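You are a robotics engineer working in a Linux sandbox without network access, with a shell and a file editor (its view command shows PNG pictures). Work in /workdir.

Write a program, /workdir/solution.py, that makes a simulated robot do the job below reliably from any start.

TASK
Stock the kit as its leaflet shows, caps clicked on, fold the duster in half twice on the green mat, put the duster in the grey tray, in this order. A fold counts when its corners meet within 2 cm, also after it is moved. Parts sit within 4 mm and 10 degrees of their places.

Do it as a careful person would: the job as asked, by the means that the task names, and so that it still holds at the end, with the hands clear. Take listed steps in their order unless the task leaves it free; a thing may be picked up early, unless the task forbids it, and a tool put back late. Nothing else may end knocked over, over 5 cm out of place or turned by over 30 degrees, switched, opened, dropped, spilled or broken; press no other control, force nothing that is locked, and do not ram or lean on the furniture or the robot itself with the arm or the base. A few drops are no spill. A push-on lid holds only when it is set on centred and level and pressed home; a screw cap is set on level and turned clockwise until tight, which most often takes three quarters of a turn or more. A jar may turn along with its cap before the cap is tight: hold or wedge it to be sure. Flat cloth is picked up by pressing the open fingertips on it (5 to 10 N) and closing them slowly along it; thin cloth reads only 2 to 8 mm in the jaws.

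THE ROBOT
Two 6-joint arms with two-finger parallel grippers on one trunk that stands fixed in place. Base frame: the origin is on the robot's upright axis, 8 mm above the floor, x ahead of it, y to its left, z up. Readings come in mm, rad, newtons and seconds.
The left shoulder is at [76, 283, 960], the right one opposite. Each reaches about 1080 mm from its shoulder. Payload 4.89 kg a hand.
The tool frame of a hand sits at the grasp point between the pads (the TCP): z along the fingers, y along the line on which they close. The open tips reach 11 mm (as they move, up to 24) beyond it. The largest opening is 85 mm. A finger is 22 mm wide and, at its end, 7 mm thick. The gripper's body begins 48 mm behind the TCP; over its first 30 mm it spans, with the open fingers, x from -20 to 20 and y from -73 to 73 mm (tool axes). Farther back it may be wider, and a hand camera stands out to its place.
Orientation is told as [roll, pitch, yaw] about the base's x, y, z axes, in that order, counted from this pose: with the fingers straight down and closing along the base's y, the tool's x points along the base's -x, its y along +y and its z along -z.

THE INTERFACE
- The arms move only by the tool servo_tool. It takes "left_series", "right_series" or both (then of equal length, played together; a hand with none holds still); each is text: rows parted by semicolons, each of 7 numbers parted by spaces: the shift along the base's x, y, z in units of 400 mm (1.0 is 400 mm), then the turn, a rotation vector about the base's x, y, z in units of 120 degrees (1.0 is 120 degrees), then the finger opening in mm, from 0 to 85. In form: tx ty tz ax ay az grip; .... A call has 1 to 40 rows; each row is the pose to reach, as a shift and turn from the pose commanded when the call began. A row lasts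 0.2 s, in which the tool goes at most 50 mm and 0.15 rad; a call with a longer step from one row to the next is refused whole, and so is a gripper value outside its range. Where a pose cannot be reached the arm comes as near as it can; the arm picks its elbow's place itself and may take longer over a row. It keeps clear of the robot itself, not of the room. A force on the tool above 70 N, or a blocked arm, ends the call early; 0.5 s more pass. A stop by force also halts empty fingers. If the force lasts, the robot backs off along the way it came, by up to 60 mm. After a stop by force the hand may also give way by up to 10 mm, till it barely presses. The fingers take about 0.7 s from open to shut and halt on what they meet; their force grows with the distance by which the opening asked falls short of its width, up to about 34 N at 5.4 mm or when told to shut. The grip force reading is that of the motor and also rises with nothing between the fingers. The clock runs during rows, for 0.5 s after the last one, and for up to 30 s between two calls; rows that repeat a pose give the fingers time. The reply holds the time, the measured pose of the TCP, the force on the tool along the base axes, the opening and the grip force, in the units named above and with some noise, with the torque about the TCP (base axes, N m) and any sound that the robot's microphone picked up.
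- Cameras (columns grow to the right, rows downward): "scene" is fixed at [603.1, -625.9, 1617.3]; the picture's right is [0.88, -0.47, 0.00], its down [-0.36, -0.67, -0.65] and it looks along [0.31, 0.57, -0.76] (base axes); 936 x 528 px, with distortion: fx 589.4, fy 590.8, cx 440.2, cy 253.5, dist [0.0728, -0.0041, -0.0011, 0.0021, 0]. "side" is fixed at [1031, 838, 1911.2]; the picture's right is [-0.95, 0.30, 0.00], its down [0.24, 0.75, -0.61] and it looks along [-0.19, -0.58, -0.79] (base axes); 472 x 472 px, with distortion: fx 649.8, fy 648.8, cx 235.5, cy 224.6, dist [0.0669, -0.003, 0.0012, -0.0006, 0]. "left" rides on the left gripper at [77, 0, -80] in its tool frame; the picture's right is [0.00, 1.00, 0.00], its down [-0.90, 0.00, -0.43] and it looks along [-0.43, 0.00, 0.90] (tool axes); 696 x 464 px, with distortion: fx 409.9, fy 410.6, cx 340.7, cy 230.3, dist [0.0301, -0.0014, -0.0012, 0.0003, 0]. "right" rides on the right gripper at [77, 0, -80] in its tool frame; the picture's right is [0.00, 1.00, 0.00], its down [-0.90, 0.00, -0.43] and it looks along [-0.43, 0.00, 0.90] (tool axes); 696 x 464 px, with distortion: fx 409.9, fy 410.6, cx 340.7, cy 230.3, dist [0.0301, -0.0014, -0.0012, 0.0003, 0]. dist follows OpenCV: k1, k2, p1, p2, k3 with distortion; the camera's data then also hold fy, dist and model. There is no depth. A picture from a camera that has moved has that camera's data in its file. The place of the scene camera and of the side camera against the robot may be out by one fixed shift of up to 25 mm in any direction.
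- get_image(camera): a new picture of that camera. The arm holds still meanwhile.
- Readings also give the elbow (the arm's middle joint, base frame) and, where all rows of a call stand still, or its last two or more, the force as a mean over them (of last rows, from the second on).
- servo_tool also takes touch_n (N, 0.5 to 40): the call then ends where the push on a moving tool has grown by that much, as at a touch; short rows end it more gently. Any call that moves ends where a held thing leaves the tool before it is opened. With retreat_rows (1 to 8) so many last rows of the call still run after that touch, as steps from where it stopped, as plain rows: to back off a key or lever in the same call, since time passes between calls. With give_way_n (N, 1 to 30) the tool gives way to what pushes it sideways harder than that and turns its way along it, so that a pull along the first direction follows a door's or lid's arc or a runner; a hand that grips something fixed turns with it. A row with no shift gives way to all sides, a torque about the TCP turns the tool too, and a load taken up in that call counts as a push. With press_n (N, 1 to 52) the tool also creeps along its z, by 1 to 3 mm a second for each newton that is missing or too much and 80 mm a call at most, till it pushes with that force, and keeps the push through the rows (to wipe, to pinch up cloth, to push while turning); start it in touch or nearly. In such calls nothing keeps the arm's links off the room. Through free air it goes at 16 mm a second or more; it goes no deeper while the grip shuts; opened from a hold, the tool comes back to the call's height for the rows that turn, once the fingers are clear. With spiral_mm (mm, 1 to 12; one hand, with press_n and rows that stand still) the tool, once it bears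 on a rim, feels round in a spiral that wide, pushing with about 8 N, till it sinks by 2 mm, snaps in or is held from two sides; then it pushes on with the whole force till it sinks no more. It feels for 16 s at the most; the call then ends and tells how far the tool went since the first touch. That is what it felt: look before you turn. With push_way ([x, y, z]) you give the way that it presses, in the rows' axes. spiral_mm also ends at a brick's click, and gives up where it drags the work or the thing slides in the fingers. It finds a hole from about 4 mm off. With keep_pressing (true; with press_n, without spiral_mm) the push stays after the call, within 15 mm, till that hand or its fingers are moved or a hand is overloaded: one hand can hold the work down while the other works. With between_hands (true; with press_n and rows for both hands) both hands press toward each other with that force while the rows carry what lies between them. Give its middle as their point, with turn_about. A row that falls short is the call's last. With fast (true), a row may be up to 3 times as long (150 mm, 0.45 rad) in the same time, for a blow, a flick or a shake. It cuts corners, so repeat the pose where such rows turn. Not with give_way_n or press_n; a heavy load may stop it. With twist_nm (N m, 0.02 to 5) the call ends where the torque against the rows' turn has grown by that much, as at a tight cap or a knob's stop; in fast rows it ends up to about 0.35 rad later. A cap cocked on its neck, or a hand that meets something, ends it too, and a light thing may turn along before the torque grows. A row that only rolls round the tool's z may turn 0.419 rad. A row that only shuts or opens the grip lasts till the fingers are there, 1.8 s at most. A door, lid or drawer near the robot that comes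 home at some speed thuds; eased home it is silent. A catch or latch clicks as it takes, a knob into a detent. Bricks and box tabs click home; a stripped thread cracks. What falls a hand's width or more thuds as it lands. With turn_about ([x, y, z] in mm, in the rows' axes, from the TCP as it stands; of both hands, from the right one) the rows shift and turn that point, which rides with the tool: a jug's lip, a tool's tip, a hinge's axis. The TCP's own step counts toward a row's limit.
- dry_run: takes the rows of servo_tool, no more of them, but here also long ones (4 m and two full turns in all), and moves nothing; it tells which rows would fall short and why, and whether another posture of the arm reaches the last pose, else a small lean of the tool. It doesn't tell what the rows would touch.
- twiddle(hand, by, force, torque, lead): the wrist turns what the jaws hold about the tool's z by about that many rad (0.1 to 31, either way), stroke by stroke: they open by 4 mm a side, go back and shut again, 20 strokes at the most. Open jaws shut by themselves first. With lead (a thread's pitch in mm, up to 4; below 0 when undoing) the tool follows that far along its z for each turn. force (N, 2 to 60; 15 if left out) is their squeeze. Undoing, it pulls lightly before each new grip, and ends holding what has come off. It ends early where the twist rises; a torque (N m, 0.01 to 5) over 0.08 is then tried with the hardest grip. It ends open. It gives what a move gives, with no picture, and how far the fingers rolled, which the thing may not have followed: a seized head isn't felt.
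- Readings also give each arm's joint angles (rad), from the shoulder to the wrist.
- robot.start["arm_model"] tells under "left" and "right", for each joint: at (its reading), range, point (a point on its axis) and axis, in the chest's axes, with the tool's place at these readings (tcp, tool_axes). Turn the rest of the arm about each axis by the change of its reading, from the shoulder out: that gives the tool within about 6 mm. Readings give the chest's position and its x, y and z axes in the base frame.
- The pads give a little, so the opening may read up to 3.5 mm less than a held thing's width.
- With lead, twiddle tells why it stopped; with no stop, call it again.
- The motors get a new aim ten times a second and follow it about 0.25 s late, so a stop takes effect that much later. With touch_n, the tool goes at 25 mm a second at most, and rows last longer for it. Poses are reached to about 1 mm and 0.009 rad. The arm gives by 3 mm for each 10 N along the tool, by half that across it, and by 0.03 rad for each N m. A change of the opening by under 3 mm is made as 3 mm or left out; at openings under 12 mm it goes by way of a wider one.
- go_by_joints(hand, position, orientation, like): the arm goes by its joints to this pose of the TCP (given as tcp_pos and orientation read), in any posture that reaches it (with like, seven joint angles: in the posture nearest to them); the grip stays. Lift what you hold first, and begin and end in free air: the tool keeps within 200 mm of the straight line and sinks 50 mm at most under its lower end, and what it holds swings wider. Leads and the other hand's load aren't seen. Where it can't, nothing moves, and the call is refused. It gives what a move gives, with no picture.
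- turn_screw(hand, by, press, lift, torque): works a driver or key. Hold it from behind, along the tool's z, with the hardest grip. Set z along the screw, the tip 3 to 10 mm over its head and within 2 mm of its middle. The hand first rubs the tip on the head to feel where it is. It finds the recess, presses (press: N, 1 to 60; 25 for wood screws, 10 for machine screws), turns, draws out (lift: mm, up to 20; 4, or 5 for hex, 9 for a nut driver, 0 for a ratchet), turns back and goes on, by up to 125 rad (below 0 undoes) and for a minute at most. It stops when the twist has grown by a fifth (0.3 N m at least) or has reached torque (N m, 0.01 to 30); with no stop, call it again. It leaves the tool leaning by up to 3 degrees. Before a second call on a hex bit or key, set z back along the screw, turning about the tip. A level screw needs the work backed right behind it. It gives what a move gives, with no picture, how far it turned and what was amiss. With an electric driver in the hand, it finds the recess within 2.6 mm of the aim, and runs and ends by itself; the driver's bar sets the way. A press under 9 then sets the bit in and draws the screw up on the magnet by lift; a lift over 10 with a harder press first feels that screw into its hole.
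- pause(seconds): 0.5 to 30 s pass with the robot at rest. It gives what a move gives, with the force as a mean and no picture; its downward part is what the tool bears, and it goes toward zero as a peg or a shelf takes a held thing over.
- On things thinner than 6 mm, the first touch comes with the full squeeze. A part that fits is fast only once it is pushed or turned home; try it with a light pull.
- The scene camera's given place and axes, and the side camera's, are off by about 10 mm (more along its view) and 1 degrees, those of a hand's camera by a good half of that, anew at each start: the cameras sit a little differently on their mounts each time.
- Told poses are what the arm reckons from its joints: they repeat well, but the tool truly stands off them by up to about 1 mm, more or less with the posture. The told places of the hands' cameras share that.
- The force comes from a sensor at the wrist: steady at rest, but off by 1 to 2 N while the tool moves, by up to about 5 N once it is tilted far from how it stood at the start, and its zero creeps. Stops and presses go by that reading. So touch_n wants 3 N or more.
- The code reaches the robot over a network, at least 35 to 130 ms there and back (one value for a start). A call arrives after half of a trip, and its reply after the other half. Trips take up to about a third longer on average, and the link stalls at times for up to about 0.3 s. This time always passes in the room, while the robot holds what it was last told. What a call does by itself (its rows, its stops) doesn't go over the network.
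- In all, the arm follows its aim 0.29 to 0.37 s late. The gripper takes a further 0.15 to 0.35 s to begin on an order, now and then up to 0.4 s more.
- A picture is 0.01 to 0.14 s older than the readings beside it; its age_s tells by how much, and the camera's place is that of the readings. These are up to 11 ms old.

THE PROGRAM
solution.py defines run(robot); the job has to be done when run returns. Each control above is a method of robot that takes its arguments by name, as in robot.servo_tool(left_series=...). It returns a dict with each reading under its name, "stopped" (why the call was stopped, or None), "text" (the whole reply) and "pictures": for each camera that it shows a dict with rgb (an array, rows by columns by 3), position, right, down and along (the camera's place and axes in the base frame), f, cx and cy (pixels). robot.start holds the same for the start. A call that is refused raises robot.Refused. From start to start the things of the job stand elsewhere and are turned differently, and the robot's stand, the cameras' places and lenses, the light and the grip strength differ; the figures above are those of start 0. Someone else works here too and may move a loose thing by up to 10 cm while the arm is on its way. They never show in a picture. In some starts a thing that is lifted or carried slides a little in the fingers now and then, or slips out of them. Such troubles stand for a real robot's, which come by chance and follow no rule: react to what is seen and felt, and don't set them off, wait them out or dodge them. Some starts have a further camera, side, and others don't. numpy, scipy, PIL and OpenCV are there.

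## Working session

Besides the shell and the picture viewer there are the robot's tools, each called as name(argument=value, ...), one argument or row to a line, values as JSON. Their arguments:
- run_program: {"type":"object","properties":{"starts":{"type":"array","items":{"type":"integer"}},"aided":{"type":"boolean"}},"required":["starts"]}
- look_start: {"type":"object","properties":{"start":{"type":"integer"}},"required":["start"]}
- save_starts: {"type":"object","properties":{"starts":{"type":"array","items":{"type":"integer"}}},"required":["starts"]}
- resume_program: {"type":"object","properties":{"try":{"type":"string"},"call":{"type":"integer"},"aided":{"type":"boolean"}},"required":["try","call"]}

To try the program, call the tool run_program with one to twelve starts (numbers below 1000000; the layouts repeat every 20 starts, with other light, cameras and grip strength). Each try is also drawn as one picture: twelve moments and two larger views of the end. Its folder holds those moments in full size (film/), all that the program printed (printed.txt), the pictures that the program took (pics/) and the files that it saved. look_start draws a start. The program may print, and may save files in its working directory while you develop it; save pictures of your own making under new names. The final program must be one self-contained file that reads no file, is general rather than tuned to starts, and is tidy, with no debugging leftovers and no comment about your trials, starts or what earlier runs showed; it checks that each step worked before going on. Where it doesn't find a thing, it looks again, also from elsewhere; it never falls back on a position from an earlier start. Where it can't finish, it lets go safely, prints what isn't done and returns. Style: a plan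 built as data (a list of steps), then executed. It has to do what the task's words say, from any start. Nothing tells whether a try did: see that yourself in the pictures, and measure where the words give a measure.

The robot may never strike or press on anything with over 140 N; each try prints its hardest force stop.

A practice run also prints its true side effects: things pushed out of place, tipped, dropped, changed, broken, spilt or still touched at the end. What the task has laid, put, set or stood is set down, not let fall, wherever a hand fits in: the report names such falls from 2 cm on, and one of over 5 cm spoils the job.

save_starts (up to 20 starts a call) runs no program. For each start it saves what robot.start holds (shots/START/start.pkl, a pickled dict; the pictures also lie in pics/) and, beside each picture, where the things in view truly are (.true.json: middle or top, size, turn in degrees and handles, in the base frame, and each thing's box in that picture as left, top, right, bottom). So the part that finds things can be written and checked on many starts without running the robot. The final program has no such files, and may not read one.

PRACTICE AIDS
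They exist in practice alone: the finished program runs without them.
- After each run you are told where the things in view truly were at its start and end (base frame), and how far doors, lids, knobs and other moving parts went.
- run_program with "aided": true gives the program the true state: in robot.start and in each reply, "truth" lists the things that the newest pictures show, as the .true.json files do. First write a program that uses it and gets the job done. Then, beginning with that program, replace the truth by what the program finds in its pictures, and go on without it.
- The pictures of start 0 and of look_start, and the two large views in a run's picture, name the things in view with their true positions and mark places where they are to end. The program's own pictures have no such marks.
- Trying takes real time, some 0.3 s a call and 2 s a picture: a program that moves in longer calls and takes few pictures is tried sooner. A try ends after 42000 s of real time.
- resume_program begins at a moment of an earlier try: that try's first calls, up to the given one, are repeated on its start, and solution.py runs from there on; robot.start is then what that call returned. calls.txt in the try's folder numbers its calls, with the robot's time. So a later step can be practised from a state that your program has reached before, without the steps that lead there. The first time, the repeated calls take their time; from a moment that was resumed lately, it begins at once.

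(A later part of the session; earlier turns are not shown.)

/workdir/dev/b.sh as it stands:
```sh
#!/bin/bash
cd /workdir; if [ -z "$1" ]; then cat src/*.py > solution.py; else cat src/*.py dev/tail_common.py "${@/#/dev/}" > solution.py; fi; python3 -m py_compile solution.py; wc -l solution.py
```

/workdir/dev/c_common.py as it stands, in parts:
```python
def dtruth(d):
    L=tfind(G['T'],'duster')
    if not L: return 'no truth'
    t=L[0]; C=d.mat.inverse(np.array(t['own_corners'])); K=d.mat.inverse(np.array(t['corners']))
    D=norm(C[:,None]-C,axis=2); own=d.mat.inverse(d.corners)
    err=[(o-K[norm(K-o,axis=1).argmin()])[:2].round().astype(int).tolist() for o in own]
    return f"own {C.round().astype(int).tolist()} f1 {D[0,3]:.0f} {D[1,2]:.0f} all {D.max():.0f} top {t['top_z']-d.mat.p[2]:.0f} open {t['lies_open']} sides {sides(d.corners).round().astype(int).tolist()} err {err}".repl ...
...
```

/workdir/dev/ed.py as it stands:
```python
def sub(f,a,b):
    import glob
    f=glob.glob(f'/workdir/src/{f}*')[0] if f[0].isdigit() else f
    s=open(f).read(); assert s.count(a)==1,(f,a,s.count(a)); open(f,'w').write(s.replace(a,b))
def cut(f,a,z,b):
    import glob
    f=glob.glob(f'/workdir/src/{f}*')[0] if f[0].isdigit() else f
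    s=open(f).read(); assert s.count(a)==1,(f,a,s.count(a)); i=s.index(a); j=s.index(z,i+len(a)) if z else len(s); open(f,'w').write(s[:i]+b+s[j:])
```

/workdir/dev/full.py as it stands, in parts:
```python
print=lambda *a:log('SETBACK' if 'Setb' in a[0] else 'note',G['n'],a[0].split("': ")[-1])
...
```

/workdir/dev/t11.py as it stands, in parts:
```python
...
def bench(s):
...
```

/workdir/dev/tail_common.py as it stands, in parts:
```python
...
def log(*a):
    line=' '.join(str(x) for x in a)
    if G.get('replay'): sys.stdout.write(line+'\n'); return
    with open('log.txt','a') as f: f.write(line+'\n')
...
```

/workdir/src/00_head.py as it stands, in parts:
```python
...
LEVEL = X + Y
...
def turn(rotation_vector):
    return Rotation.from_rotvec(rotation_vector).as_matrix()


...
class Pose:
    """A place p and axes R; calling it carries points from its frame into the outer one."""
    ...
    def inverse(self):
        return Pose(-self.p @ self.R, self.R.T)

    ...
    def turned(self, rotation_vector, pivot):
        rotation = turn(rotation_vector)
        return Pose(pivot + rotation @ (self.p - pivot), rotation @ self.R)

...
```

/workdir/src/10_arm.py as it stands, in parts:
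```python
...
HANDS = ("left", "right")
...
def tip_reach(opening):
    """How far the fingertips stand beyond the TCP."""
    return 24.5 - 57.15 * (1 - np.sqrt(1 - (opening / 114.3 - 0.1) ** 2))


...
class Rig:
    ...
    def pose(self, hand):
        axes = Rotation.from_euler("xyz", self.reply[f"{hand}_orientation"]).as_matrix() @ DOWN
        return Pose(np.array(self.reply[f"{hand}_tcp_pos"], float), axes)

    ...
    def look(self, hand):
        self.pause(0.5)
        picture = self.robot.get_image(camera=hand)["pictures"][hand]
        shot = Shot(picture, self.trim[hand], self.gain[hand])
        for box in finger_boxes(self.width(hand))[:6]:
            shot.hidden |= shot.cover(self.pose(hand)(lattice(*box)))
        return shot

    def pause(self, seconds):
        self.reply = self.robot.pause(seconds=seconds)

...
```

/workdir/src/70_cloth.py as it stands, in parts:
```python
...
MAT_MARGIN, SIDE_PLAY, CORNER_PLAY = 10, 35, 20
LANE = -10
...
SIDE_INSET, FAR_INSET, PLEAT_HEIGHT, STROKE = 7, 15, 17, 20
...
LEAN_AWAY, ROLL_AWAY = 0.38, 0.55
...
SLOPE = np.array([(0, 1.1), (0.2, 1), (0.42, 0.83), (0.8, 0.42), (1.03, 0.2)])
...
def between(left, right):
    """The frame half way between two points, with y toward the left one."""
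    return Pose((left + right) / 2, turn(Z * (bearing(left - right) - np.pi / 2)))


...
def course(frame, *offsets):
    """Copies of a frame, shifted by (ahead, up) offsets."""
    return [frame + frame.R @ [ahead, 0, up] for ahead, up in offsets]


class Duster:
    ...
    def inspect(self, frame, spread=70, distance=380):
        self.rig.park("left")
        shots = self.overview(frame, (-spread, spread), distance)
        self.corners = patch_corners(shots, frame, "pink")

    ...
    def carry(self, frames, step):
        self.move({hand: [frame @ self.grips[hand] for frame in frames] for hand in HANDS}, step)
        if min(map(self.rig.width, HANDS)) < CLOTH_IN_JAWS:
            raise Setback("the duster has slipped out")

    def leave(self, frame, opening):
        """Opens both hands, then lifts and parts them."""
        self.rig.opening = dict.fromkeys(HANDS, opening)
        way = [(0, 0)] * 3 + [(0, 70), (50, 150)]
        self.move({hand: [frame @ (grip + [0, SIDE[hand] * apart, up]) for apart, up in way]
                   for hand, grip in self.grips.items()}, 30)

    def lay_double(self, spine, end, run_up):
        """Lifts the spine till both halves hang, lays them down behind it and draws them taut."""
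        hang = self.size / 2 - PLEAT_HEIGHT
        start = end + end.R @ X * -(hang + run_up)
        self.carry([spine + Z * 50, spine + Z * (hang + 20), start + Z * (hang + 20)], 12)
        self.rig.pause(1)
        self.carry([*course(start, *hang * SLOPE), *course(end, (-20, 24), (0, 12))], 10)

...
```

View /tmp/m.png

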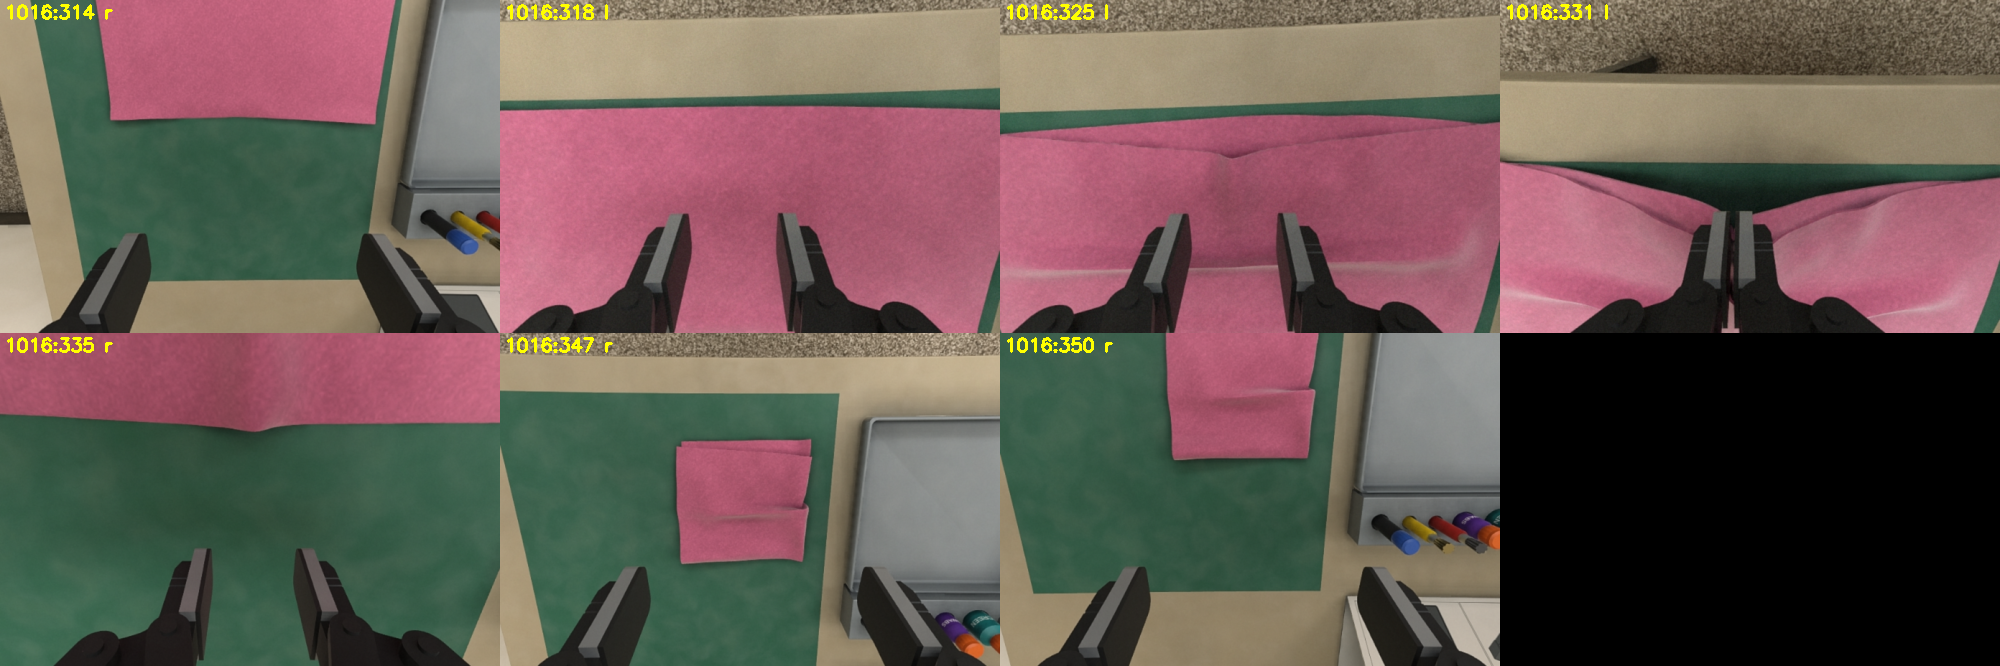

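```bash
cd /workdir/dev; cat pics.py; python3 - <<'E'
import glob,re,pickle
for d in sorted(glob.glob('/workdir/runs/065_*')):
    L=open(d+'/log.txt').read().split('\n')
    ins=[int(l.split()[1]) for l in L if l.startswith('insp')]
    pin=[l.split()[1:4] for l in L if l.startswith(' pinch')]
    print(d[-4:],ins,pin[2:4])
E
```

```text
"""pics.py COLS WIDTH RUN:START:from-to ... -> /tmp/m.png of the pictures taken in those calls"""
import sys; from replay import *
ims=[];labs=[]
for job in sys.argv[3:]:
    f=Fake(rundir(job))
    for rng in job.split(':')[2].split(','):
        a,b=(list(map(int,rng.split('-')))*2)[:2]
        for n in sorted(f.ids):
            if a<=n<=b:
                for c,p in f.get(n)['pictures'].items(): ims.append(p['rgb'][...,::-1]); labs.append(f"{job.split(':')[1]}:{n} {c[0]}")
cv2.imwrite('/tmp/m.png',mont(ims,int(sys.argv[1]),int(sys.argv[2]),labs))
1016 [314, 350, 381] [['328', 'left', '1.9'], ['338', 'right', '5.1']]
1020 [329, 365, 396] [['343', 'left', '2.9'], ['353', 'right', '3.6']]
1021 [329, 365, 396] [['343', 'left', '4.1'], ['353', 'right', '3.6']]
1022 [371, 407, 438] [['385', 'left', '2.3'], ['395', 'right', '3.1']]
1023 [305, 341, 372] [['319', 'left', '2.9'], ['329', 'right', '3.2']]
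1030 [311, 337, 373, 404] [['351', 'left', '3.1'], ['361', 'right', '3.6']]
1033 [305, 341, 372] [['319', 'left', '2.7'], ['329', 'right', '4.6']]
1035 [338, 374, 405] [['352', 'left', '2.7'], ['362', 'right', '3.6']]
1039 [318, 354, 385] [['332', 'left', '2.4'], ['342', 'right', '3.5']]
1046 [325, 361, 392] [['339', 'left', '1.9'], ['349', 'right', '5.5']]
1048 [330, 366, 397] [['344', 'left', '2.6'], ['354', 'right', '3.6']]
1056 [339, 375, 406] [['353', 'left', '2.9'], ['363', 'right', '3.6']]
```

```bash
cd /workdir/dev; rm -f /tmp/m.png; python3 pics.py 6 330 065:1016:325,347,378 065:1020:340,362,393 065:1021:340,362,393 065:1022:382,404,435 065:1023:316,338,369 065:1030:348,370,401 065:1033:316,338,369 065:1035:349,371,402 065:1039:329,351,382 065:1046:336,358,389 065:1048:341,363,394 065:1056:350,372,403
```

```text
(no output)
```

View /tmp/m.png

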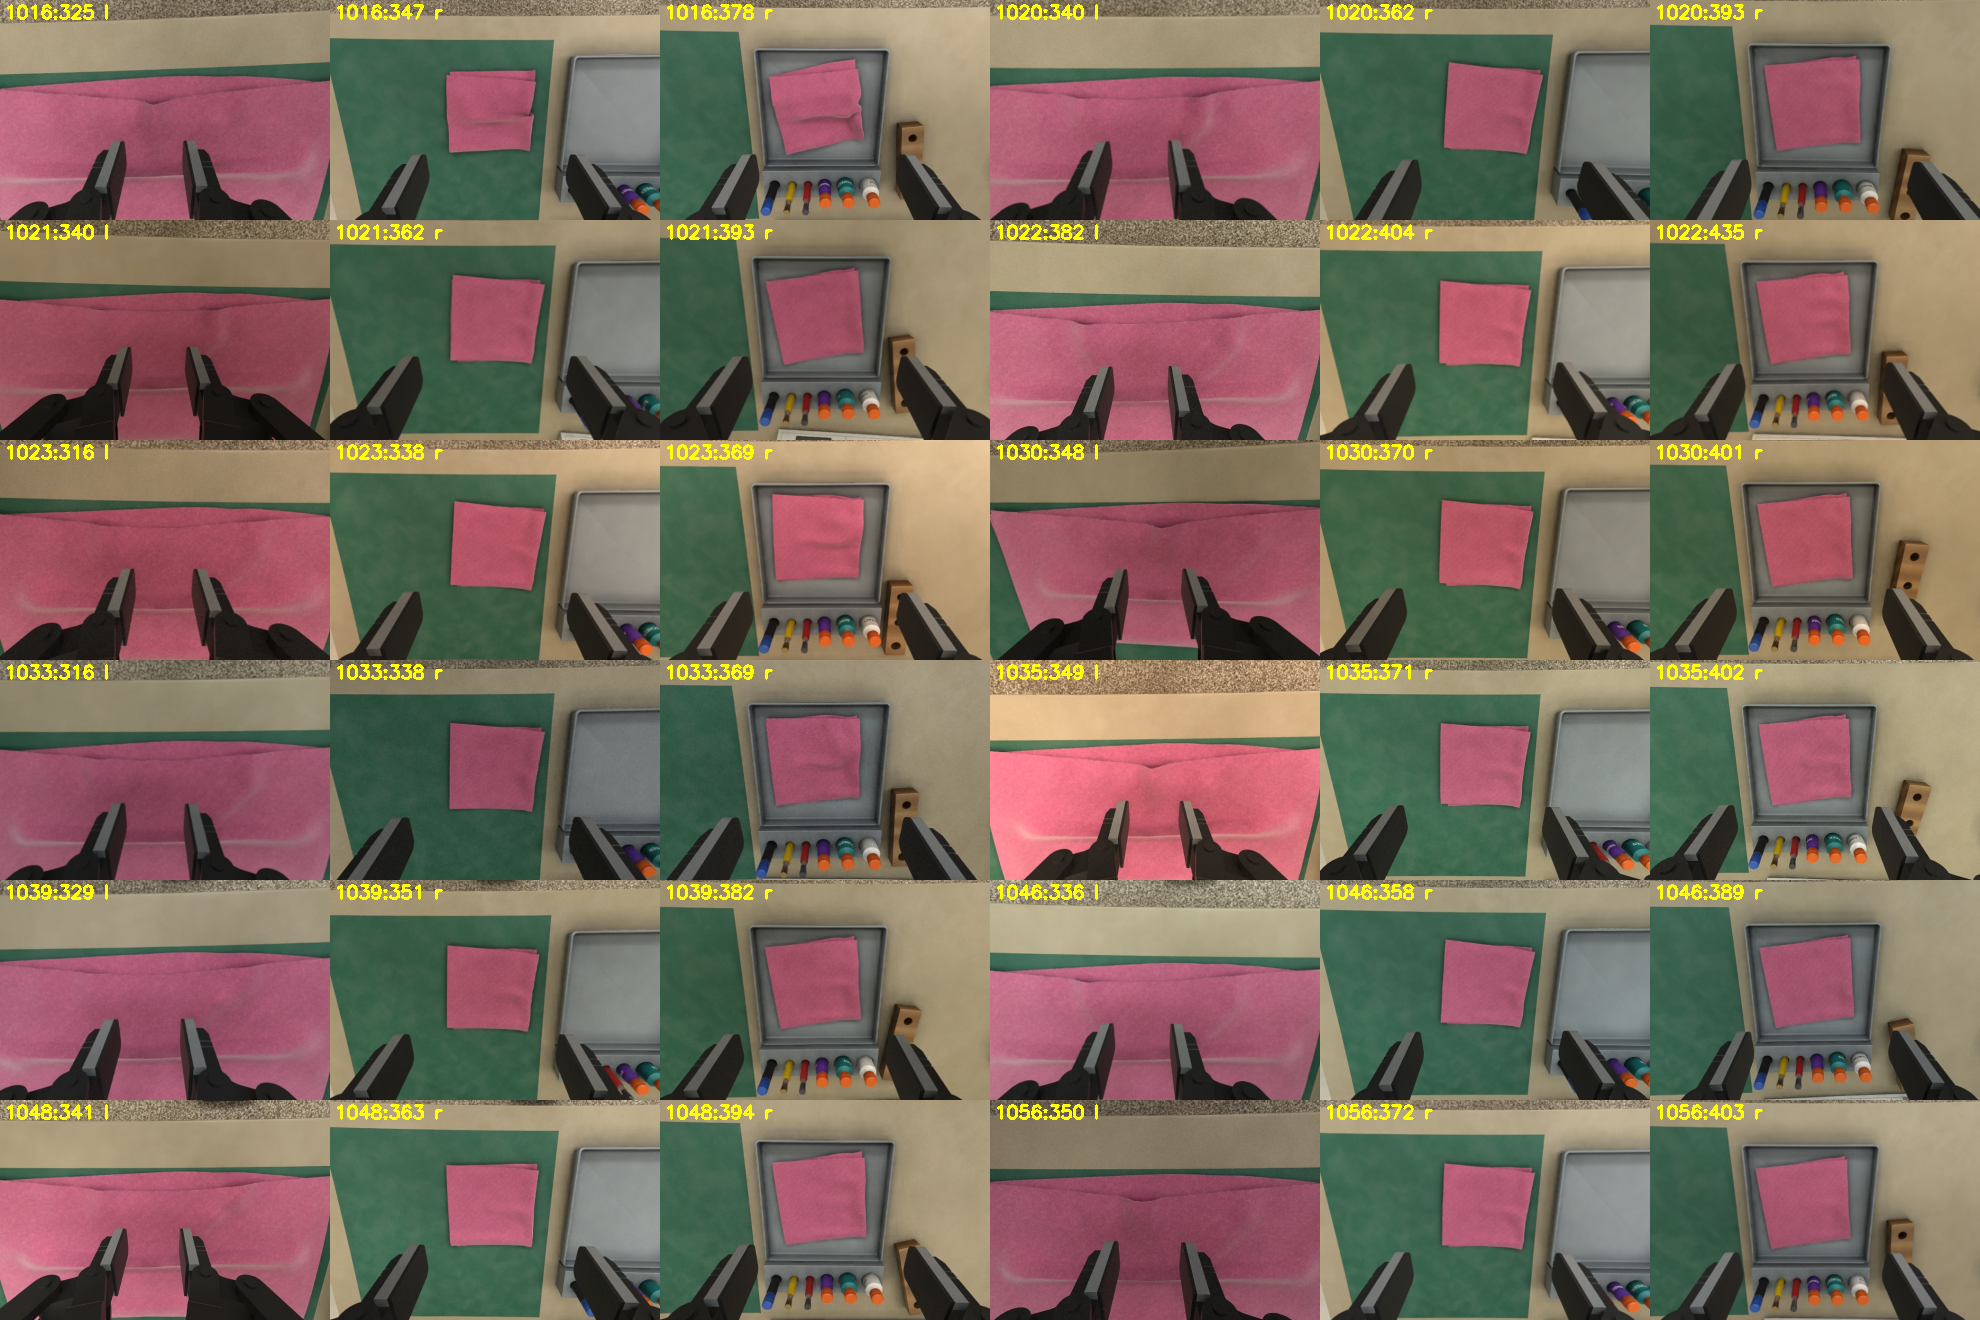

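```bash
cd /workdir/dev; cat state.py; echo ----; head -c 600 st.py; echo; echo ----; cat x.py; sed -n 336,345p ../runs/065_start1016/calls.txt | cut -c1-150
```

```text
"""state.py RUN:START:CALL ... -> dev/st.py with rig/duster state at those calls"""
import sys; from replay import *
out={}
for job in sys.argv[1:]:
    d=rundir(job); n=int(job.split(':')[2]); S=load(d+'/solution.py'); S.G['replay']=True; S.log=lambda *a:None
    box={}
    S.after(S.Duster,'__init__')(lambda r,dd,rig,kit,*a: box.update(d=dd,kit=kit))
    f=Fake(d,n)
    try: S.run(f)
    except End: pass
    D=box['d']; r=D.rig; L=lambda a:np.round(a,5).tolist(); P=lambda p:(L(p.p),L(S.Rotation.from_matrix(p.R).as_rotvec()))
    out[job]=dict(key=L(r.reply['right_tcp_pos']),mat=P(D.mat),kit=P(getattr(box['kit'],'kit',box['kit'])),full=bool(getattr(box['kit'],'stacks',[0])[0]),grips={h:P(v) for h,v in D.grips.items()},corners=L(D.corners),size=L(D.size),trim={h:L(v) for h,v in r.trim.items()},gain={h:L(v) for h,v in r.gain.items()},mount={h:P(v) for h,v in r.mount.items()},opening={h:float(v) for h,v in r.opening.items()})
open('/workdir/dev/st.py','w').write('STATES='+repr(out)+'''
def run(robot):
    robot=Recorder(robot)
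    try: rig,d,kit=resume(robot); test(rig,d,kit)
    except Exception: log('FAIL',G['n'],traceback.format_exc()[-400:]); [robot.get_image(camera=c) for c in ('left','right','scene')]
    finally: robot.save()
def resume(robot):
    s=min(STATES.values(),key=lambda s:norm(np.subtract(s['key'],robot.start['right_tcp_pos']))); P=lambda a:Pose(np.array(a[0]),turn(a[1]))
    rig=Rig.__new__(Rig); rig.robot=robot; rig.reply=robot.start; rig.clicked=False; rig.opening=s['opening']
    rig.trim={h:np.array(v) for h,v in s['trim'].items()}; rig.gain={h:np.array(v) for h,v in s['gain'].items()}; rig.mount={h:P(v) for h,v in s['mount'].items()}
    b=Bench(rig); b.kit=P(s['kit']); b.clutter=Relief(b.kit)
    for kind,i in LEAFLET*s['full']: b.stacks[i].append(kind)
    d=Duster(rig,b); d.grips={h:P(v) for h,v in s['grips'].items()}; d.mat=P(s['mat']); d.corners=np.array(s['corners']); d.size=s['size']; d.mat_size=412
    return rig,d,P(s['kit'])
''')
----
STATES={'044:119:437': {'key': [629.7, 247.0, 1023.1], 'mat': ([669.32082, -72.91142, 738.08823], [0.0, 0.0, 0.10493]), 'kit': ([569.16461, 279.43529, 738.0381], [0.0, 0.0, 0.10126]), 'full': True, 'grips': {'left': ([0.0, 67.04862, 0.0], [2.02216, 2.23225, -0.78512]), 'right': ([-0.0, -67.04862, -0.0], [2.13724, 2.2039, 0.11029])}, 'corners': [[472.47499, 354.09925, 738.0381], [479.0141, 185.79664, 738.0381], [631.34718, 187.68927, 738.0381], [629.29223, 356.44727, 738.0381]], 'size': 321.12239, 'trim': {'left': [5.9728, 5.92645, 1.64221, -5.34762, -3.9203, -5.20176], 'right': [-2.4704, -4.78
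----
def test(rig,d,kit): d.square_up(TRAY_FLOOR); d.inspect(kit)
336 557.2 s servo_tool
337 558.8 s servo_tool
338 568.1 s servo_tool
339 573.6 s servo_tool
340 575.2 s pause
341 582.5 s servo_tool
342 584.2 s servo_tool
343 587.0 s servo_tool
344 591.1 s servo_tool
345 592.8 s servo_tool
```

```bash
cd /workdir/dev; python3 state.py 065:1016:338; cat > x.py <<'E'
VAR=0
def test(rig,d,kit):
    tp={h:rig.pose(h)(Z*tip_reach(0))*LEVEL+Z*d.mat.p[2] for h in HANDS}
    spine=between(**tp)
    border = d.mat_size / 2 - MAT_MARGIN
    lane = np.clip(d.mat.inverse(d.bench.kit.p)[0] + LANE, d.size / 4 - border, 0)
    end = d.mat @ Pose(np.array([lane, border - 33, 0]), turn(Z * np.pi / 2))
    for up in (10,30,50):
        d.carry([spine+Z*up],12); rig.look('left'); rig.look('right')
    d.lay_double(spine, end, 75)
    d.grips["left"] = d.grips["left"].turned(-Y * ROLL_AWAY, 0 * Z)
    d.carry(course(end, (0, 12)), 10)
    d.leave(*course(end, (6, 15)), 26)
    d.inspect(Pose(end(X * -d.size / 5), d.mat.R))
E
./b.sh c_common.py st.py x.py
```

```text
1774 solution.py
```

resume_program(
  try="065_start1016",
  call=338,
  aided=true,
)

```text
start 1016: the program ran to its end; ended at 608 s after 27 calls; force stops 0; side effects: none; picture: runs/066_start1016/film.png
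truly, at the start (base frame, mm): contact cleaner bottle middle [683.0, 311.0, 771.0], turned -150.0 degrees; screen cleaner bottle middle [835.0, 400.0, 771.0], turned 3.0 degrees; swab tube middle [979.0, 285.0, 771.0], turned 10.0 degrees; soft brush middle [781.0, 259.0, 789.0], turned -94.0 degrees; brass brush middle [840.0, 255.0, 789.0], turned -94.0 degrees; contact pen middle [900.0, 251.0, 786.0], turned -94.0 degrees; bottle cap middle [718.0, 427.0, 740.0], turned -1.0 degrees; bottle cap middle [713.0, 383.0, 740.0], turned 153.0 degrees; bottle cap middle [619.0, 307.0, 740.0], turned -80.0 degrees; pen cap middle [809.0, 332.0, 740.0], turned -10.0 degrees; duster middle [706.0, -277.0, 733.0], its own corners [[535.0, -119.0, 733.0], [540.0, -446.0, 732.0], [875.0, -428.0, 732.0], [868.0, -127.0, 732.0]], 97% lying open; green mat top [707.0, -277.0, 731.0], turned -99.0 degrees; grey tray top [700.0, 89.0, 735.0], turned -99.0 degrees; small microphone middle [677.0, 513.0, 746.0], turned -102.0 degrees; brush holder middle [840.0, 255.0, 745.0], turned -94.0 degrees; small microphone middle [788.0, 496.0, 746.0], turned -97.0 degrees
truly, at the end (base frame, mm): contact cleaner bottle middle [862.0, 158.0, 779.0], turned -162.0 degrees; screen cleaner bottle middle [855.0, 112.0, 779.0], turned -82.0 degrees; swab tube middle [849.0, 71.0, 779.0], turned -86.0 degrees; soft brush middle [843.0, 37.0, 791.0], turned -179.0 degrees; brass brush middle [838.0, 5.0, 791.0], turned 176.0 degrees; contact pen middle [832.0, -30.0, 788.0], turned -23.0 degrees; bottle cap middle [855.0, 112.0, 816.0], turned -80.0 degrees; bottle cap middle [862.0, 158.0, 816.0], turned 53.0 degrees; bottle cap middle [849.0, 71.0, 816.0], turned -155.0 degrees; pen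 cap middle [832.0, -30.0, 829.0], turned -127.0 degrees; duster middle [649.0, -170.0, 735.0], its own corners [[562.0, -228.0, 732.0], [553.0, -233.0, 736.0], [555.0, -236.0, 735.0], [563.0, -236.0, 733.0]], 26% lying open; green mat top [707.0, -277.0, 731.0], turned -99.0 degrees; grey tray top [700.0, 89.0, 735.0], turned -99.0 degrees; spare battery pack middle [681.0, 634.0, 774.0], turned -99.0 degrees; cleaning kit middle [732.0, 84.0, 751.0], turned -99.0 degrees; small microphone middle [677.0, 513.0, 746.0], turned -102.0 degrees
```

```bash
cd /workdir/dev; d=$(ls -d ../runs/066*); cat $d/log.txt; ls $d/pics | tail -12
```

```text
insp 27 own [[-150,26,1],[-158,19,5],[-155,17,4],[-148,18,2]] f1 8 4 all 11 top 18 open 0.26 sides [162,167,170,165] err [[4,2],[0,1],[-3,-2],[2,0]]
391_left.json
391_left.png
393_right.json
393_right.png
396_left.json
396_left.png
398_right.json
398_right.png
408_right.json
408_right.png
411_right.json
411_right.png
```

```bash
cd /workdir/runs/066_start1016/pics; rm -f /tmp/m.png; python3 - <<'E'
import cv2,numpy as np
n=['386_left','391_left','396_left','388_right','393_right','398_right']
im=[cv2.resize(cv2.imread(x+'.png'),(600,400)) for x in n]
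cv2.imwrite('/tmp/m.png',np.vstack([np.hstack(im[:3]),np.hstack(im[3:])]))
E
```

```text
(no output)
```

View /tmp/m.png

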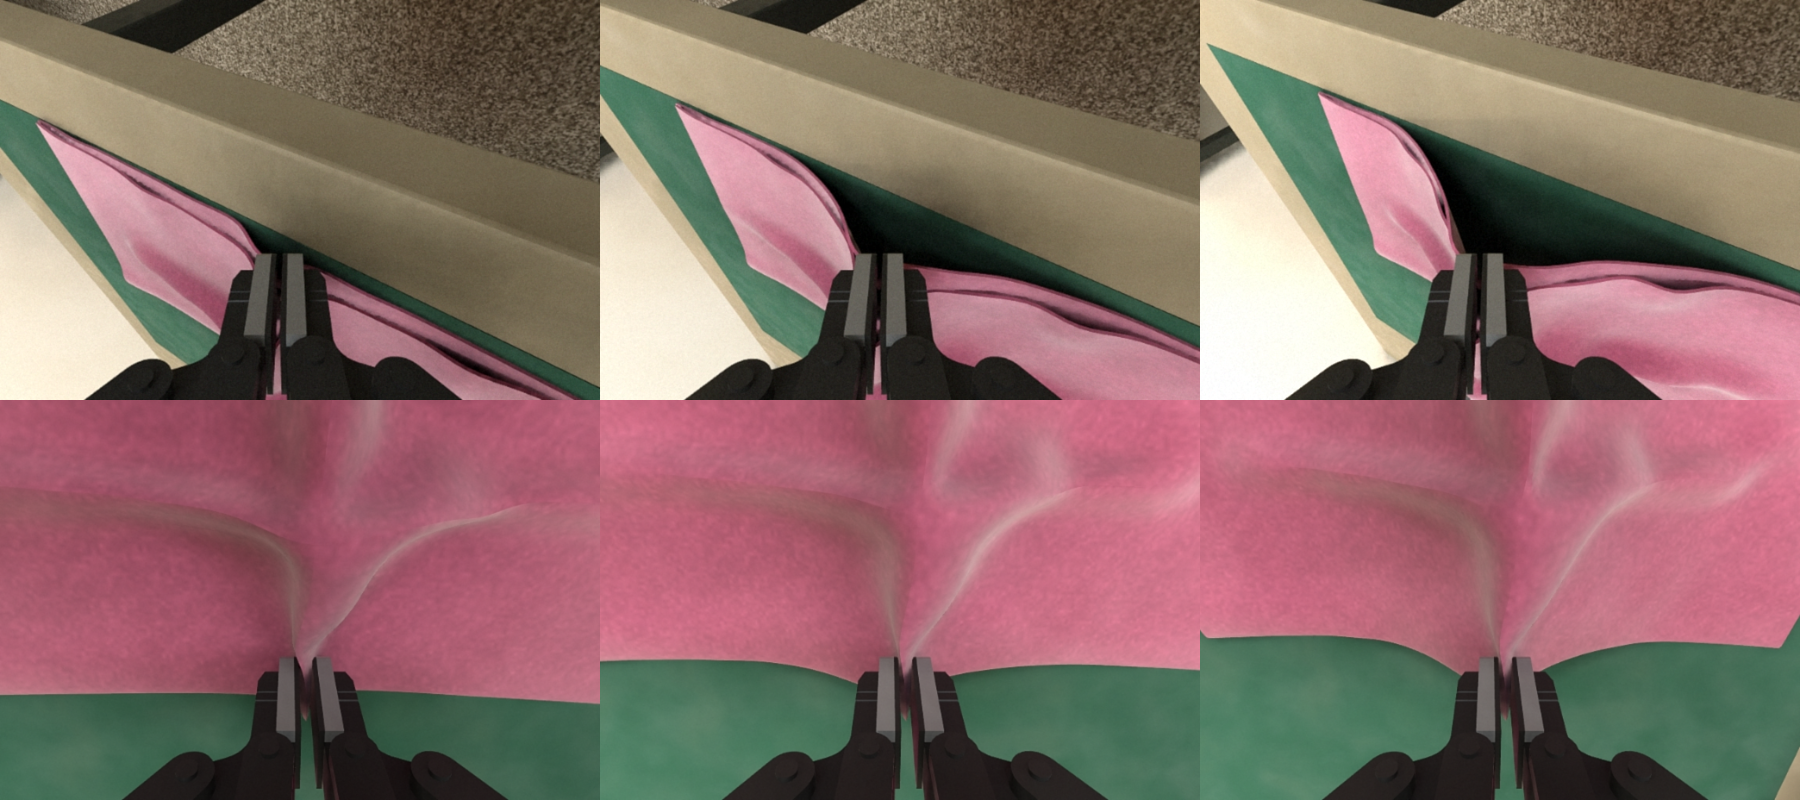

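```bash
cd /workdir/dev; sed -i 's/for up in (10,30,50):/for up in ():/' x.py; ./b.sh c_common.py st.py x.py
```

```text
1774 solution.py
```

resume_program(
  try="065_start1016",
  call=338,
  aided=true,
)

```text
start 1016: the program ran to its end; ended at 597 s after 12 calls; force stops 0; side effects: none; picture: runs/067_start1016/film.png
truly, at the start (base frame, mm): contact cleaner bottle middle [683.0, 311.0, 771.0], turned -150.0 degrees; screen cleaner bottle middle [835.0, 400.0, 771.0], turned 3.0 degrees; swab tube middle [979.0, 285.0, 771.0], turned 10.0 degrees; soft brush middle [781.0, 259.0, 789.0], turned -94.0 degrees; brass brush middle [840.0, 255.0, 789.0], turned -94.0 degrees; contact pen middle [900.0, 251.0, 786.0], turned -94.0 degrees; bottle cap middle [718.0, 427.0, 740.0], turned -1.0 degrees; bottle cap middle [713.0, 383.0, 740.0], turned 153.0 degrees; bottle cap middle [619.0, 307.0, 740.0], turned -80.0 degrees; pen cap middle [809.0, 332.0, 740.0], turned -10.0 degrees; duster middle [706.0, -277.0, 733.0], its own corners [[535.0, -119.0, 733.0], [540.0, -446.0, 732.0], [875.0, -428.0, 732.0], [868.0, -127.0, 732.0]], 97% lying open; green mat top [707.0, -277.0, 731.0], turned -99.0 degrees; grey tray top [700.0, 89.0, 735.0], turned -99.0 degrees; small microphone middle [677.0, 513.0, 746.0], turned -102.0 degrees; brush holder middle [840.0, 255.0, 745.0], turned -94.0 degrees; small microphone middle [788.0, 496.0, 746.0], turned -97.0 degrees
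truly, at the end (base frame, mm): contact cleaner bottle middle [862.0, 158.0, 779.0], turned -162.0 degrees; screen cleaner bottle middle [855.0, 112.0, 779.0], turned -82.0 degrees; swab tube middle [849.0, 71.0, 779.0], turned -86.0 degrees; soft brush middle [843.0, 37.0, 791.0], turned -179.0 degrees; brass brush middle [838.0, 5.0, 791.0], turned 176.0 degrees; contact pen middle [832.0, -30.0, 788.0], turned -23.0 degrees; bottle cap middle [855.0, 112.0, 816.0], turned -80.0 degrees; bottle cap middle [862.0, 158.0, 816.0], turned 53.0 degrees; bottle cap middle [849.0, 71.0, 816.0], turned -155.0 degrees; pen cap middle [832.0, -30.0, 829.0], turned -127.0 degrees; duster middle [650.0, -171.0, 739.0], its own corners [[580.0, -237.0, 732.0], [563.0, -243.0, 736.0], [557.0, -235.0, 733.0], [561.0, -233.0, 732.0]], 25% lying open; green mat top [707.0, -277.0, 731.0], turned -99.0 degrees; grey tray top [700.0, 89.0, 735.0], turned -99.0 degrees; spare battery pack middle [681.0, 634.0, 774.0], turned -99.0 degrees; cleaning kit middle [732.0, 84.0, 751.0], turned -99.0 degrees; small microphone middle [677.0, 513.0, 746.0], turned -102.0 degrees
```

```bash
cd /workdir/dev; d=$(ls -d ../runs/067*); cat $d/log.txt
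```

```text
insp 12 own [[-131,20,1],[-146,11,5],[-154,18,2],[-150,21,1]] f1 19 10 all 23 top 27 open 0.25 sides [159,164,172,162] err [[2,1],[-1,2],[-1,-6],[-1,3]]
```

```bash
cd /workdir/dev; python3 - <<'E'
from ed import *
sub('70','''        self.carry([spine + Z * 50, spine + Z * (hang + 20), start + Z * (hang + 20)], 12)
''','''        self.carry([spine + Z * 50], 4)
        self.rig.pause(2)
        self.carry([spine + Z * (hang + 20), start + Z * (hang + 20)], 12)
''')
E
./b.sh c_common.py st.py x.py
```

```text
1776 solution.py
```

resume_program(
  try="065_start1016",
  call=338,
  aided=true,
)

```text
start 1016: the program ran to its end; ended at 602 s after 14 calls; force stops 0; side effects: none; picture: runs/068_start1016/film.png
truly, at the start (base frame, mm): contact cleaner bottle middle [683.0, 311.0, 771.0], turned -150.0 degrees; screen cleaner bottle middle [835.0, 400.0, 771.0], turned 3.0 degrees; swab tube middle [979.0, 285.0, 771.0], turned 10.0 degrees; soft brush middle [781.0, 259.0, 789.0], turned -94.0 degrees; brass brush middle [840.0, 255.0, 789.0], turned -94.0 degrees; contact pen middle [900.0, 251.0, 786.0], turned -94.0 degrees; bottle cap middle [718.0, 427.0, 740.0], turned -1.0 degrees; bottle cap middle [713.0, 383.0, 740.0], turned 153.0 degrees; bottle cap middle [619.0, 307.0, 740.0], turned -80.0 degrees; pen cap middle [809.0, 332.0, 740.0], turned -10.0 degrees; duster middle [706.0, -277.0, 733.0], its own corners [[535.0, -119.0, 733.0], [540.0, -446.0, 732.0], [875.0, -428.0, 732.0], [868.0, -127.0, 732.0]], 97% lying open; green mat top [707.0, -277.0, 731.0], turned -99.0 degrees; grey tray top [700.0, 89.0, 735.0], turned -99.0 degrees; small microphone middle [677.0, 513.0, 746.0], turned -102.0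 degrees; brush holder middle [840.0, 255.0, 745.0], turned -94.0 degrees; small microphone middle [788.0, 496.0, 746.0], turned -97.0 degrees
truly, at the end (base frame, mm): contact cleaner bottle middle [862.0, 158.0, 779.0], turned -162.0 degrees; screen cleaner bottle middle [855.0, 112.0, 779.0], turned -82.0 degrees; swab tube middle [849.0, 71.0, 779.0], turned -86.0 degrees; soft brush middle [843.0, 37.0, 791.0], turned -179.0 degrees; brass brush middle [838.0, 5.0, 791.0], turned 176.0 degrees; contact pen middle [832.0, -30.0, 788.0], turned -23.0 degrees; bottle cap middle [855.0, 112.0, 816.0], turned -80.0 degrees; bottle cap middle [862.0, 158.0, 816.0], turned 53.0 degrees; bottle cap middle [849.0, 71.0, 816.0], turned -155.0 degrees; pen cap middle [832.0, -30.0, 829.0], turned -127.0 degrees; duster middle [651.0, -172.0, 740.0], its own corners [[588.0, -225.0, 732.0], [562.0, -241.0, 750.0], [557.0, -234.0, 743.0], [561.0, -232.0, 740.0]], 25% lying open; green mat top [707.0, -277.0, 731.0], turned -99.0 degrees; grey tray top [700.0, 89.0, 735.0], turned -99.0 degrees; spare battery pack middle [681.0, 634.0, 774.0], turned -99.0 degrees; cleaning kit middle [732.0, 84.0, 751.0], turned -99.0 degrees; small microphone middle [677.0, 513.0, 746.0], turned -102.0 degrees
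```

```bash
cd /workdir/dev; d=$(ls -d ../runs/068*); cat $d/log.txt
```

```text
insp 14 own [[-125,33,1],[-148,13,19],[-154,19,12],[-150,22,9]] f1 29 11 all 35 top 29 open 0.25 sides [170,156,171,164] err [[3,0],[8,-9],[-1,-5],[0,2]]
```

```bash
cd /workdir/dev; python3 - <<'E'
from ed import *
sub('70','''        self.carry([spine + Z * 50], 4)
        self.rig.pause(2)
        self.carry([spine + Z * (hang + 20), start + Z * (hang + 20)], 12)
''','''        self.carry([spine + Z * 50, spine + Z * (hang + 20), start + Z * (hang + 20)], 12)
''')
E
cat > x.py <<'E'
VAR=1
def test(rig,d,kit):
    tp={h:rig.pose(h)(Z*tip_reach(0))*LEVEL+Z*d.mat.p[2] for h in HANDS}
    spine=between(**tp)
    border = d.mat_size / 2 - MAT_MARGIN
    lane = np.clip(d.mat.inverse(d.bench.kit.p)[0] + LANE, d.size / 4 - border, 0)
    end = d.mat @ Pose(np.array([lane, border - 33, 0]), turn(Z * np.pi / 2))
    if VAR==1: d.grips['right']+=-6*Y
    hang = d.size / 2 - PLEAT_HEIGHT
    start = end + end.R @ X * -(hang + 75)
    first=spine+Z*50
    if VAR==2: first=first@Pose(0*Z,turn(-X*0.3))
    d.carry([first, spine + Z * (hang + 20), start + Z * (hang + 20)], 12)
    rig.pause(1); rig.look('right'); rig.look('left'); log([rig.reply[h+'_ft_force'] for h in HANDS],dtruth(d))
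    d.carry([*course(start, *hang * SLOPE), *course(end, (-20, 24), (0, 12))], 10)
    d.grips["left"] = d.grips["left"].turned(-Y * ROLL_AWAY, 0 * Z)
    d.carry(course(end, (0, 12)), 10)
    d.leave(*course(end, (6, 15)), 26)
    d.inspect(Pose(end(X * -d.size / 5), d.mat.R))
E
./b.sh c_common.py st.py x.py
```

```text
1779 solution.py
```

resume_program(
  try="065_start1016",
  call=338,
  aided=true,
)

```text
start 1016: the program ran to its end; ended at 601 s after 16 calls; force stops 0; side effects: none; picture: runs/069_start1016/film.png
truly, at the start (base frame, mm): contact cleaner bottle middle [683.0, 311.0, 771.0], turned -150.0 degrees; screen cleaner bottle middle [835.0, 400.0, 771.0], turned 3.0 degrees; swab tube middle [979.0, 285.0, 771.0], turned 10.0 degrees; soft brush middle [781.0, 259.0, 789.0], turned -94.0 degrees; brass brush middle [840.0, 255.0, 789.0], turned -94.0 degrees; contact pen middle [900.0, 251.0, 786.0], turned -94.0 degrees; bottle cap middle [718.0, 427.0, 740.0], turned -1.0 degrees; bottle cap middle [713.0, 383.0, 740.0], turned 153.0 degrees; bottle cap middle [619.0, 307.0, 740.0], turned -80.0 degrees; pen cap middle [809.0, 332.0, 740.0], turned -10.0 degrees; duster middle [706.0, -277.0, 733.0], its own corners [[535.0, -119.0, 733.0], [540.0, -446.0, 732.0], [875.0, -428.0, 732.0], [868.0, -127.0, 732.0]], 97% lying open; green mat top [707.0, -277.0, 731.0], turned -99.0 degrees; grey tray top [700.0, 89.0, 735.0], turned -99.0 degrees; small microphone middle [677.0, 513.0, 746.0], turned -102.0 degrees; brush holder middle [840.0, 255.0, 745.0], turned -94.0 degrees; small microphone middle [788.0, 496.0, 746.0], turned -97.0 degrees
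truly, at the end (base frame, mm): contact cleaner bottle middle [862.0, 158.0, 779.0], turned -162.0 degrees; screen cleaner bottle middle [855.0, 112.0, 779.0], turned -82.0 degrees; swab tube middle [849.0, 71.0, 779.0], turned -86.0 degrees; soft brush middle [843.0, 37.0, 791.0], turned -179.0 degrees; brass brush middle [838.0, 5.0, 791.0], turned 176.0 degrees; contact pen middle [832.0, -30.0, 788.0], turned -23.0 degrees; bottle cap middle [855.0, 112.0, 816.0], turned -80.0 degrees; bottle cap middle [862.0, 158.0, 816.0], turned 53.0 degrees; bottle cap middle [849.0, 71.0, 816.0], turned -155.0 degrees; pen cap middle [832.0, -30.0, 829.0], turned -127.0 degrees; duster middle [654.0, -174.0, 735.0], its own corners [[567.0, -239.0, 732.0], [563.0, -246.0, 736.0], [561.0, -239.0, 735.0], [565.0, -238.0, 734.0]], 26% lying open; green mat top [707.0, -277.0, 731.0], turned -99.0 degrees; grey tray top [700.0, 89.0, 735.0], turned -99.0 degrees; spare battery pack middle [681.0, 634.0, 774.0], turned -99.0 degrees; cleaning kit middle [732.0, 84.0, 751.0], turned -99.0 degrees; small microphone middle [677.0, 513.0, 746.0], turned -102.0 degrees
```

```bash
cd /workdir/dev; cat ../runs/069*/log.txt; sed -i 's/^VAR=1/VAR=2/' x.py; ./b.sh c_common.py st.py x.py
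```

```text
[[2.2, 0.9, -0.1], [-2.1, 1.4, 1.0]] own [[-144,-42,14],[-157,-81,24],[-154,-76,22],[-151,-49,19]] f1 11 5 all 42 top 183 open 0.07 sides [338,168,333,167] err [[-38,284],[-45,-54],[-28,-109],[-22,224]]
insp 16 own [[-143,16,1],[-146,8,5],[-149,15,4],[-145,16,3]] f1 3 7 all 9 top 16 open 0.26 sides [168,158,171,165] err [[2,0],[2,0],[-1,-3],[0,1]]
1779 solution.py
```

resume_program(
  try="065_start1016",
  call=338,
  aided=true,
)

```text
start 1016: the program ran to its end; ended at 601 s after 16 calls; force stops 0; side effects: none; picture: runs/070_start1016/film.png
truly, at the start (base frame, mm): contact cleaner bottle middle [683.0, 311.0, 771.0], turned -150.0 degrees; screen cleaner bottle middle [835.0, 400.0, 771.0], turned 3.0 degrees; swab tube middle [979.0, 285.0, 771.0], turned 10.0 degrees; soft brush middle [781.0, 259.0, 789.0], turned -94.0 degrees; brass brush middle [840.0, 255.0, 789.0], turned -94.0 degrees; contact pen middle [900.0, 251.0, 786.0], turned -94.0 degrees; bottle cap middle [718.0, 427.0, 740.0], turned -1.0 degrees; bottle cap middle [713.0, 383.0, 740.0], turned 153.0 degrees; bottle cap middle [619.0, 307.0, 740.0], turned -80.0 degrees; pen cap middle [809.0, 332.0, 740.0], turned -10.0 degrees; duster middle [706.0, -277.0, 733.0], its own corners [[535.0, -119.0, 733.0], [540.0, -446.0, 732.0], [875.0, -428.0, 732.0], [868.0, -127.0, 732.0]], 97% lying open; green mat top [707.0, -277.0, 731.0], turned -99.0 degrees; grey tray top [700.0, 89.0, 735.0], turned -99.0 degrees; small microphone middle [677.0, 513.0, 746.0], turned -102.0 degrees; brush holder middle [840.0, 255.0, 745.0], turned -94.0 degrees; small microphone middle [788.0, 496.0, 746.0], turned -97.0 degrees
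truly, at the end (base frame, mm): contact cleaner bottle middle [862.0, 158.0, 779.0], turned -162.0 degrees; screen cleaner bottle middle [855.0, 112.0, 779.0], turned -82.0 degrees; swab tube middle [849.0, 71.0, 779.0], turned -86.0 degrees; soft brush middle [843.0, 37.0, 791.0], turned -179.0 degrees; brass brush middle [838.0, 5.0, 791.0], turned 176.0 degrees; contact pen middle [832.0, -30.0, 788.0], turned -23.0 degrees; bottle cap middle [855.0, 112.0, 816.0], turned -80.0 degrees; bottle cap middle [862.0, 158.0, 816.0], turned 53.0 degrees; bottle cap middle [849.0, 71.0, 816.0], turned -155.0 degrees; pen cap middle [832.0, -30.0, 829.0], turned -127.0 degrees; duster middle [651.0, -172.0, 740.0], its own corners [[579.0, -220.0, 732.0], [563.0, -241.0, 749.0], [555.0, -235.0, 747.0], [560.0, -232.0, 742.0]], 25% lying open; green mat top [707.0, -277.0, 731.0], turned -99.0 degrees; grey tray top [700.0, 89.0, 735.0], turned -99.0 degrees; spare battery pack middle [681.0, 634.0, 774.0], turned -99.0 degrees; cleaning kit middle [732.0, 84.0, 751.0], turned -99.0 degrees; small microphone middle [677.0, 513.0, 746.0], turned -102.0 degrees
```

```bash
cd /workdir/dev; cat ../runs/070*/log.txt
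```

```text
[[0.4, 1.1, -0.1], [0.2, 0.8, 0.7]] own [[-139,-36,16],[-155,-81,22],[-162,-80,23],[-155,-36,21]] f1 17 8 all 50 top 184 open 0.11 sides [338,168,333,167] err [[-123,199],[-40,-55],[128,-58],[43,191]]
insp 16 own [[-134,36,1],[-147,13,18],[-156,18,16],[-151,22,11]] f1 25 10 all 32 top 27 open 0.25 sides [162,167,168,165] err [[2,1],[3,0],[3,-2],[2,1]]
```

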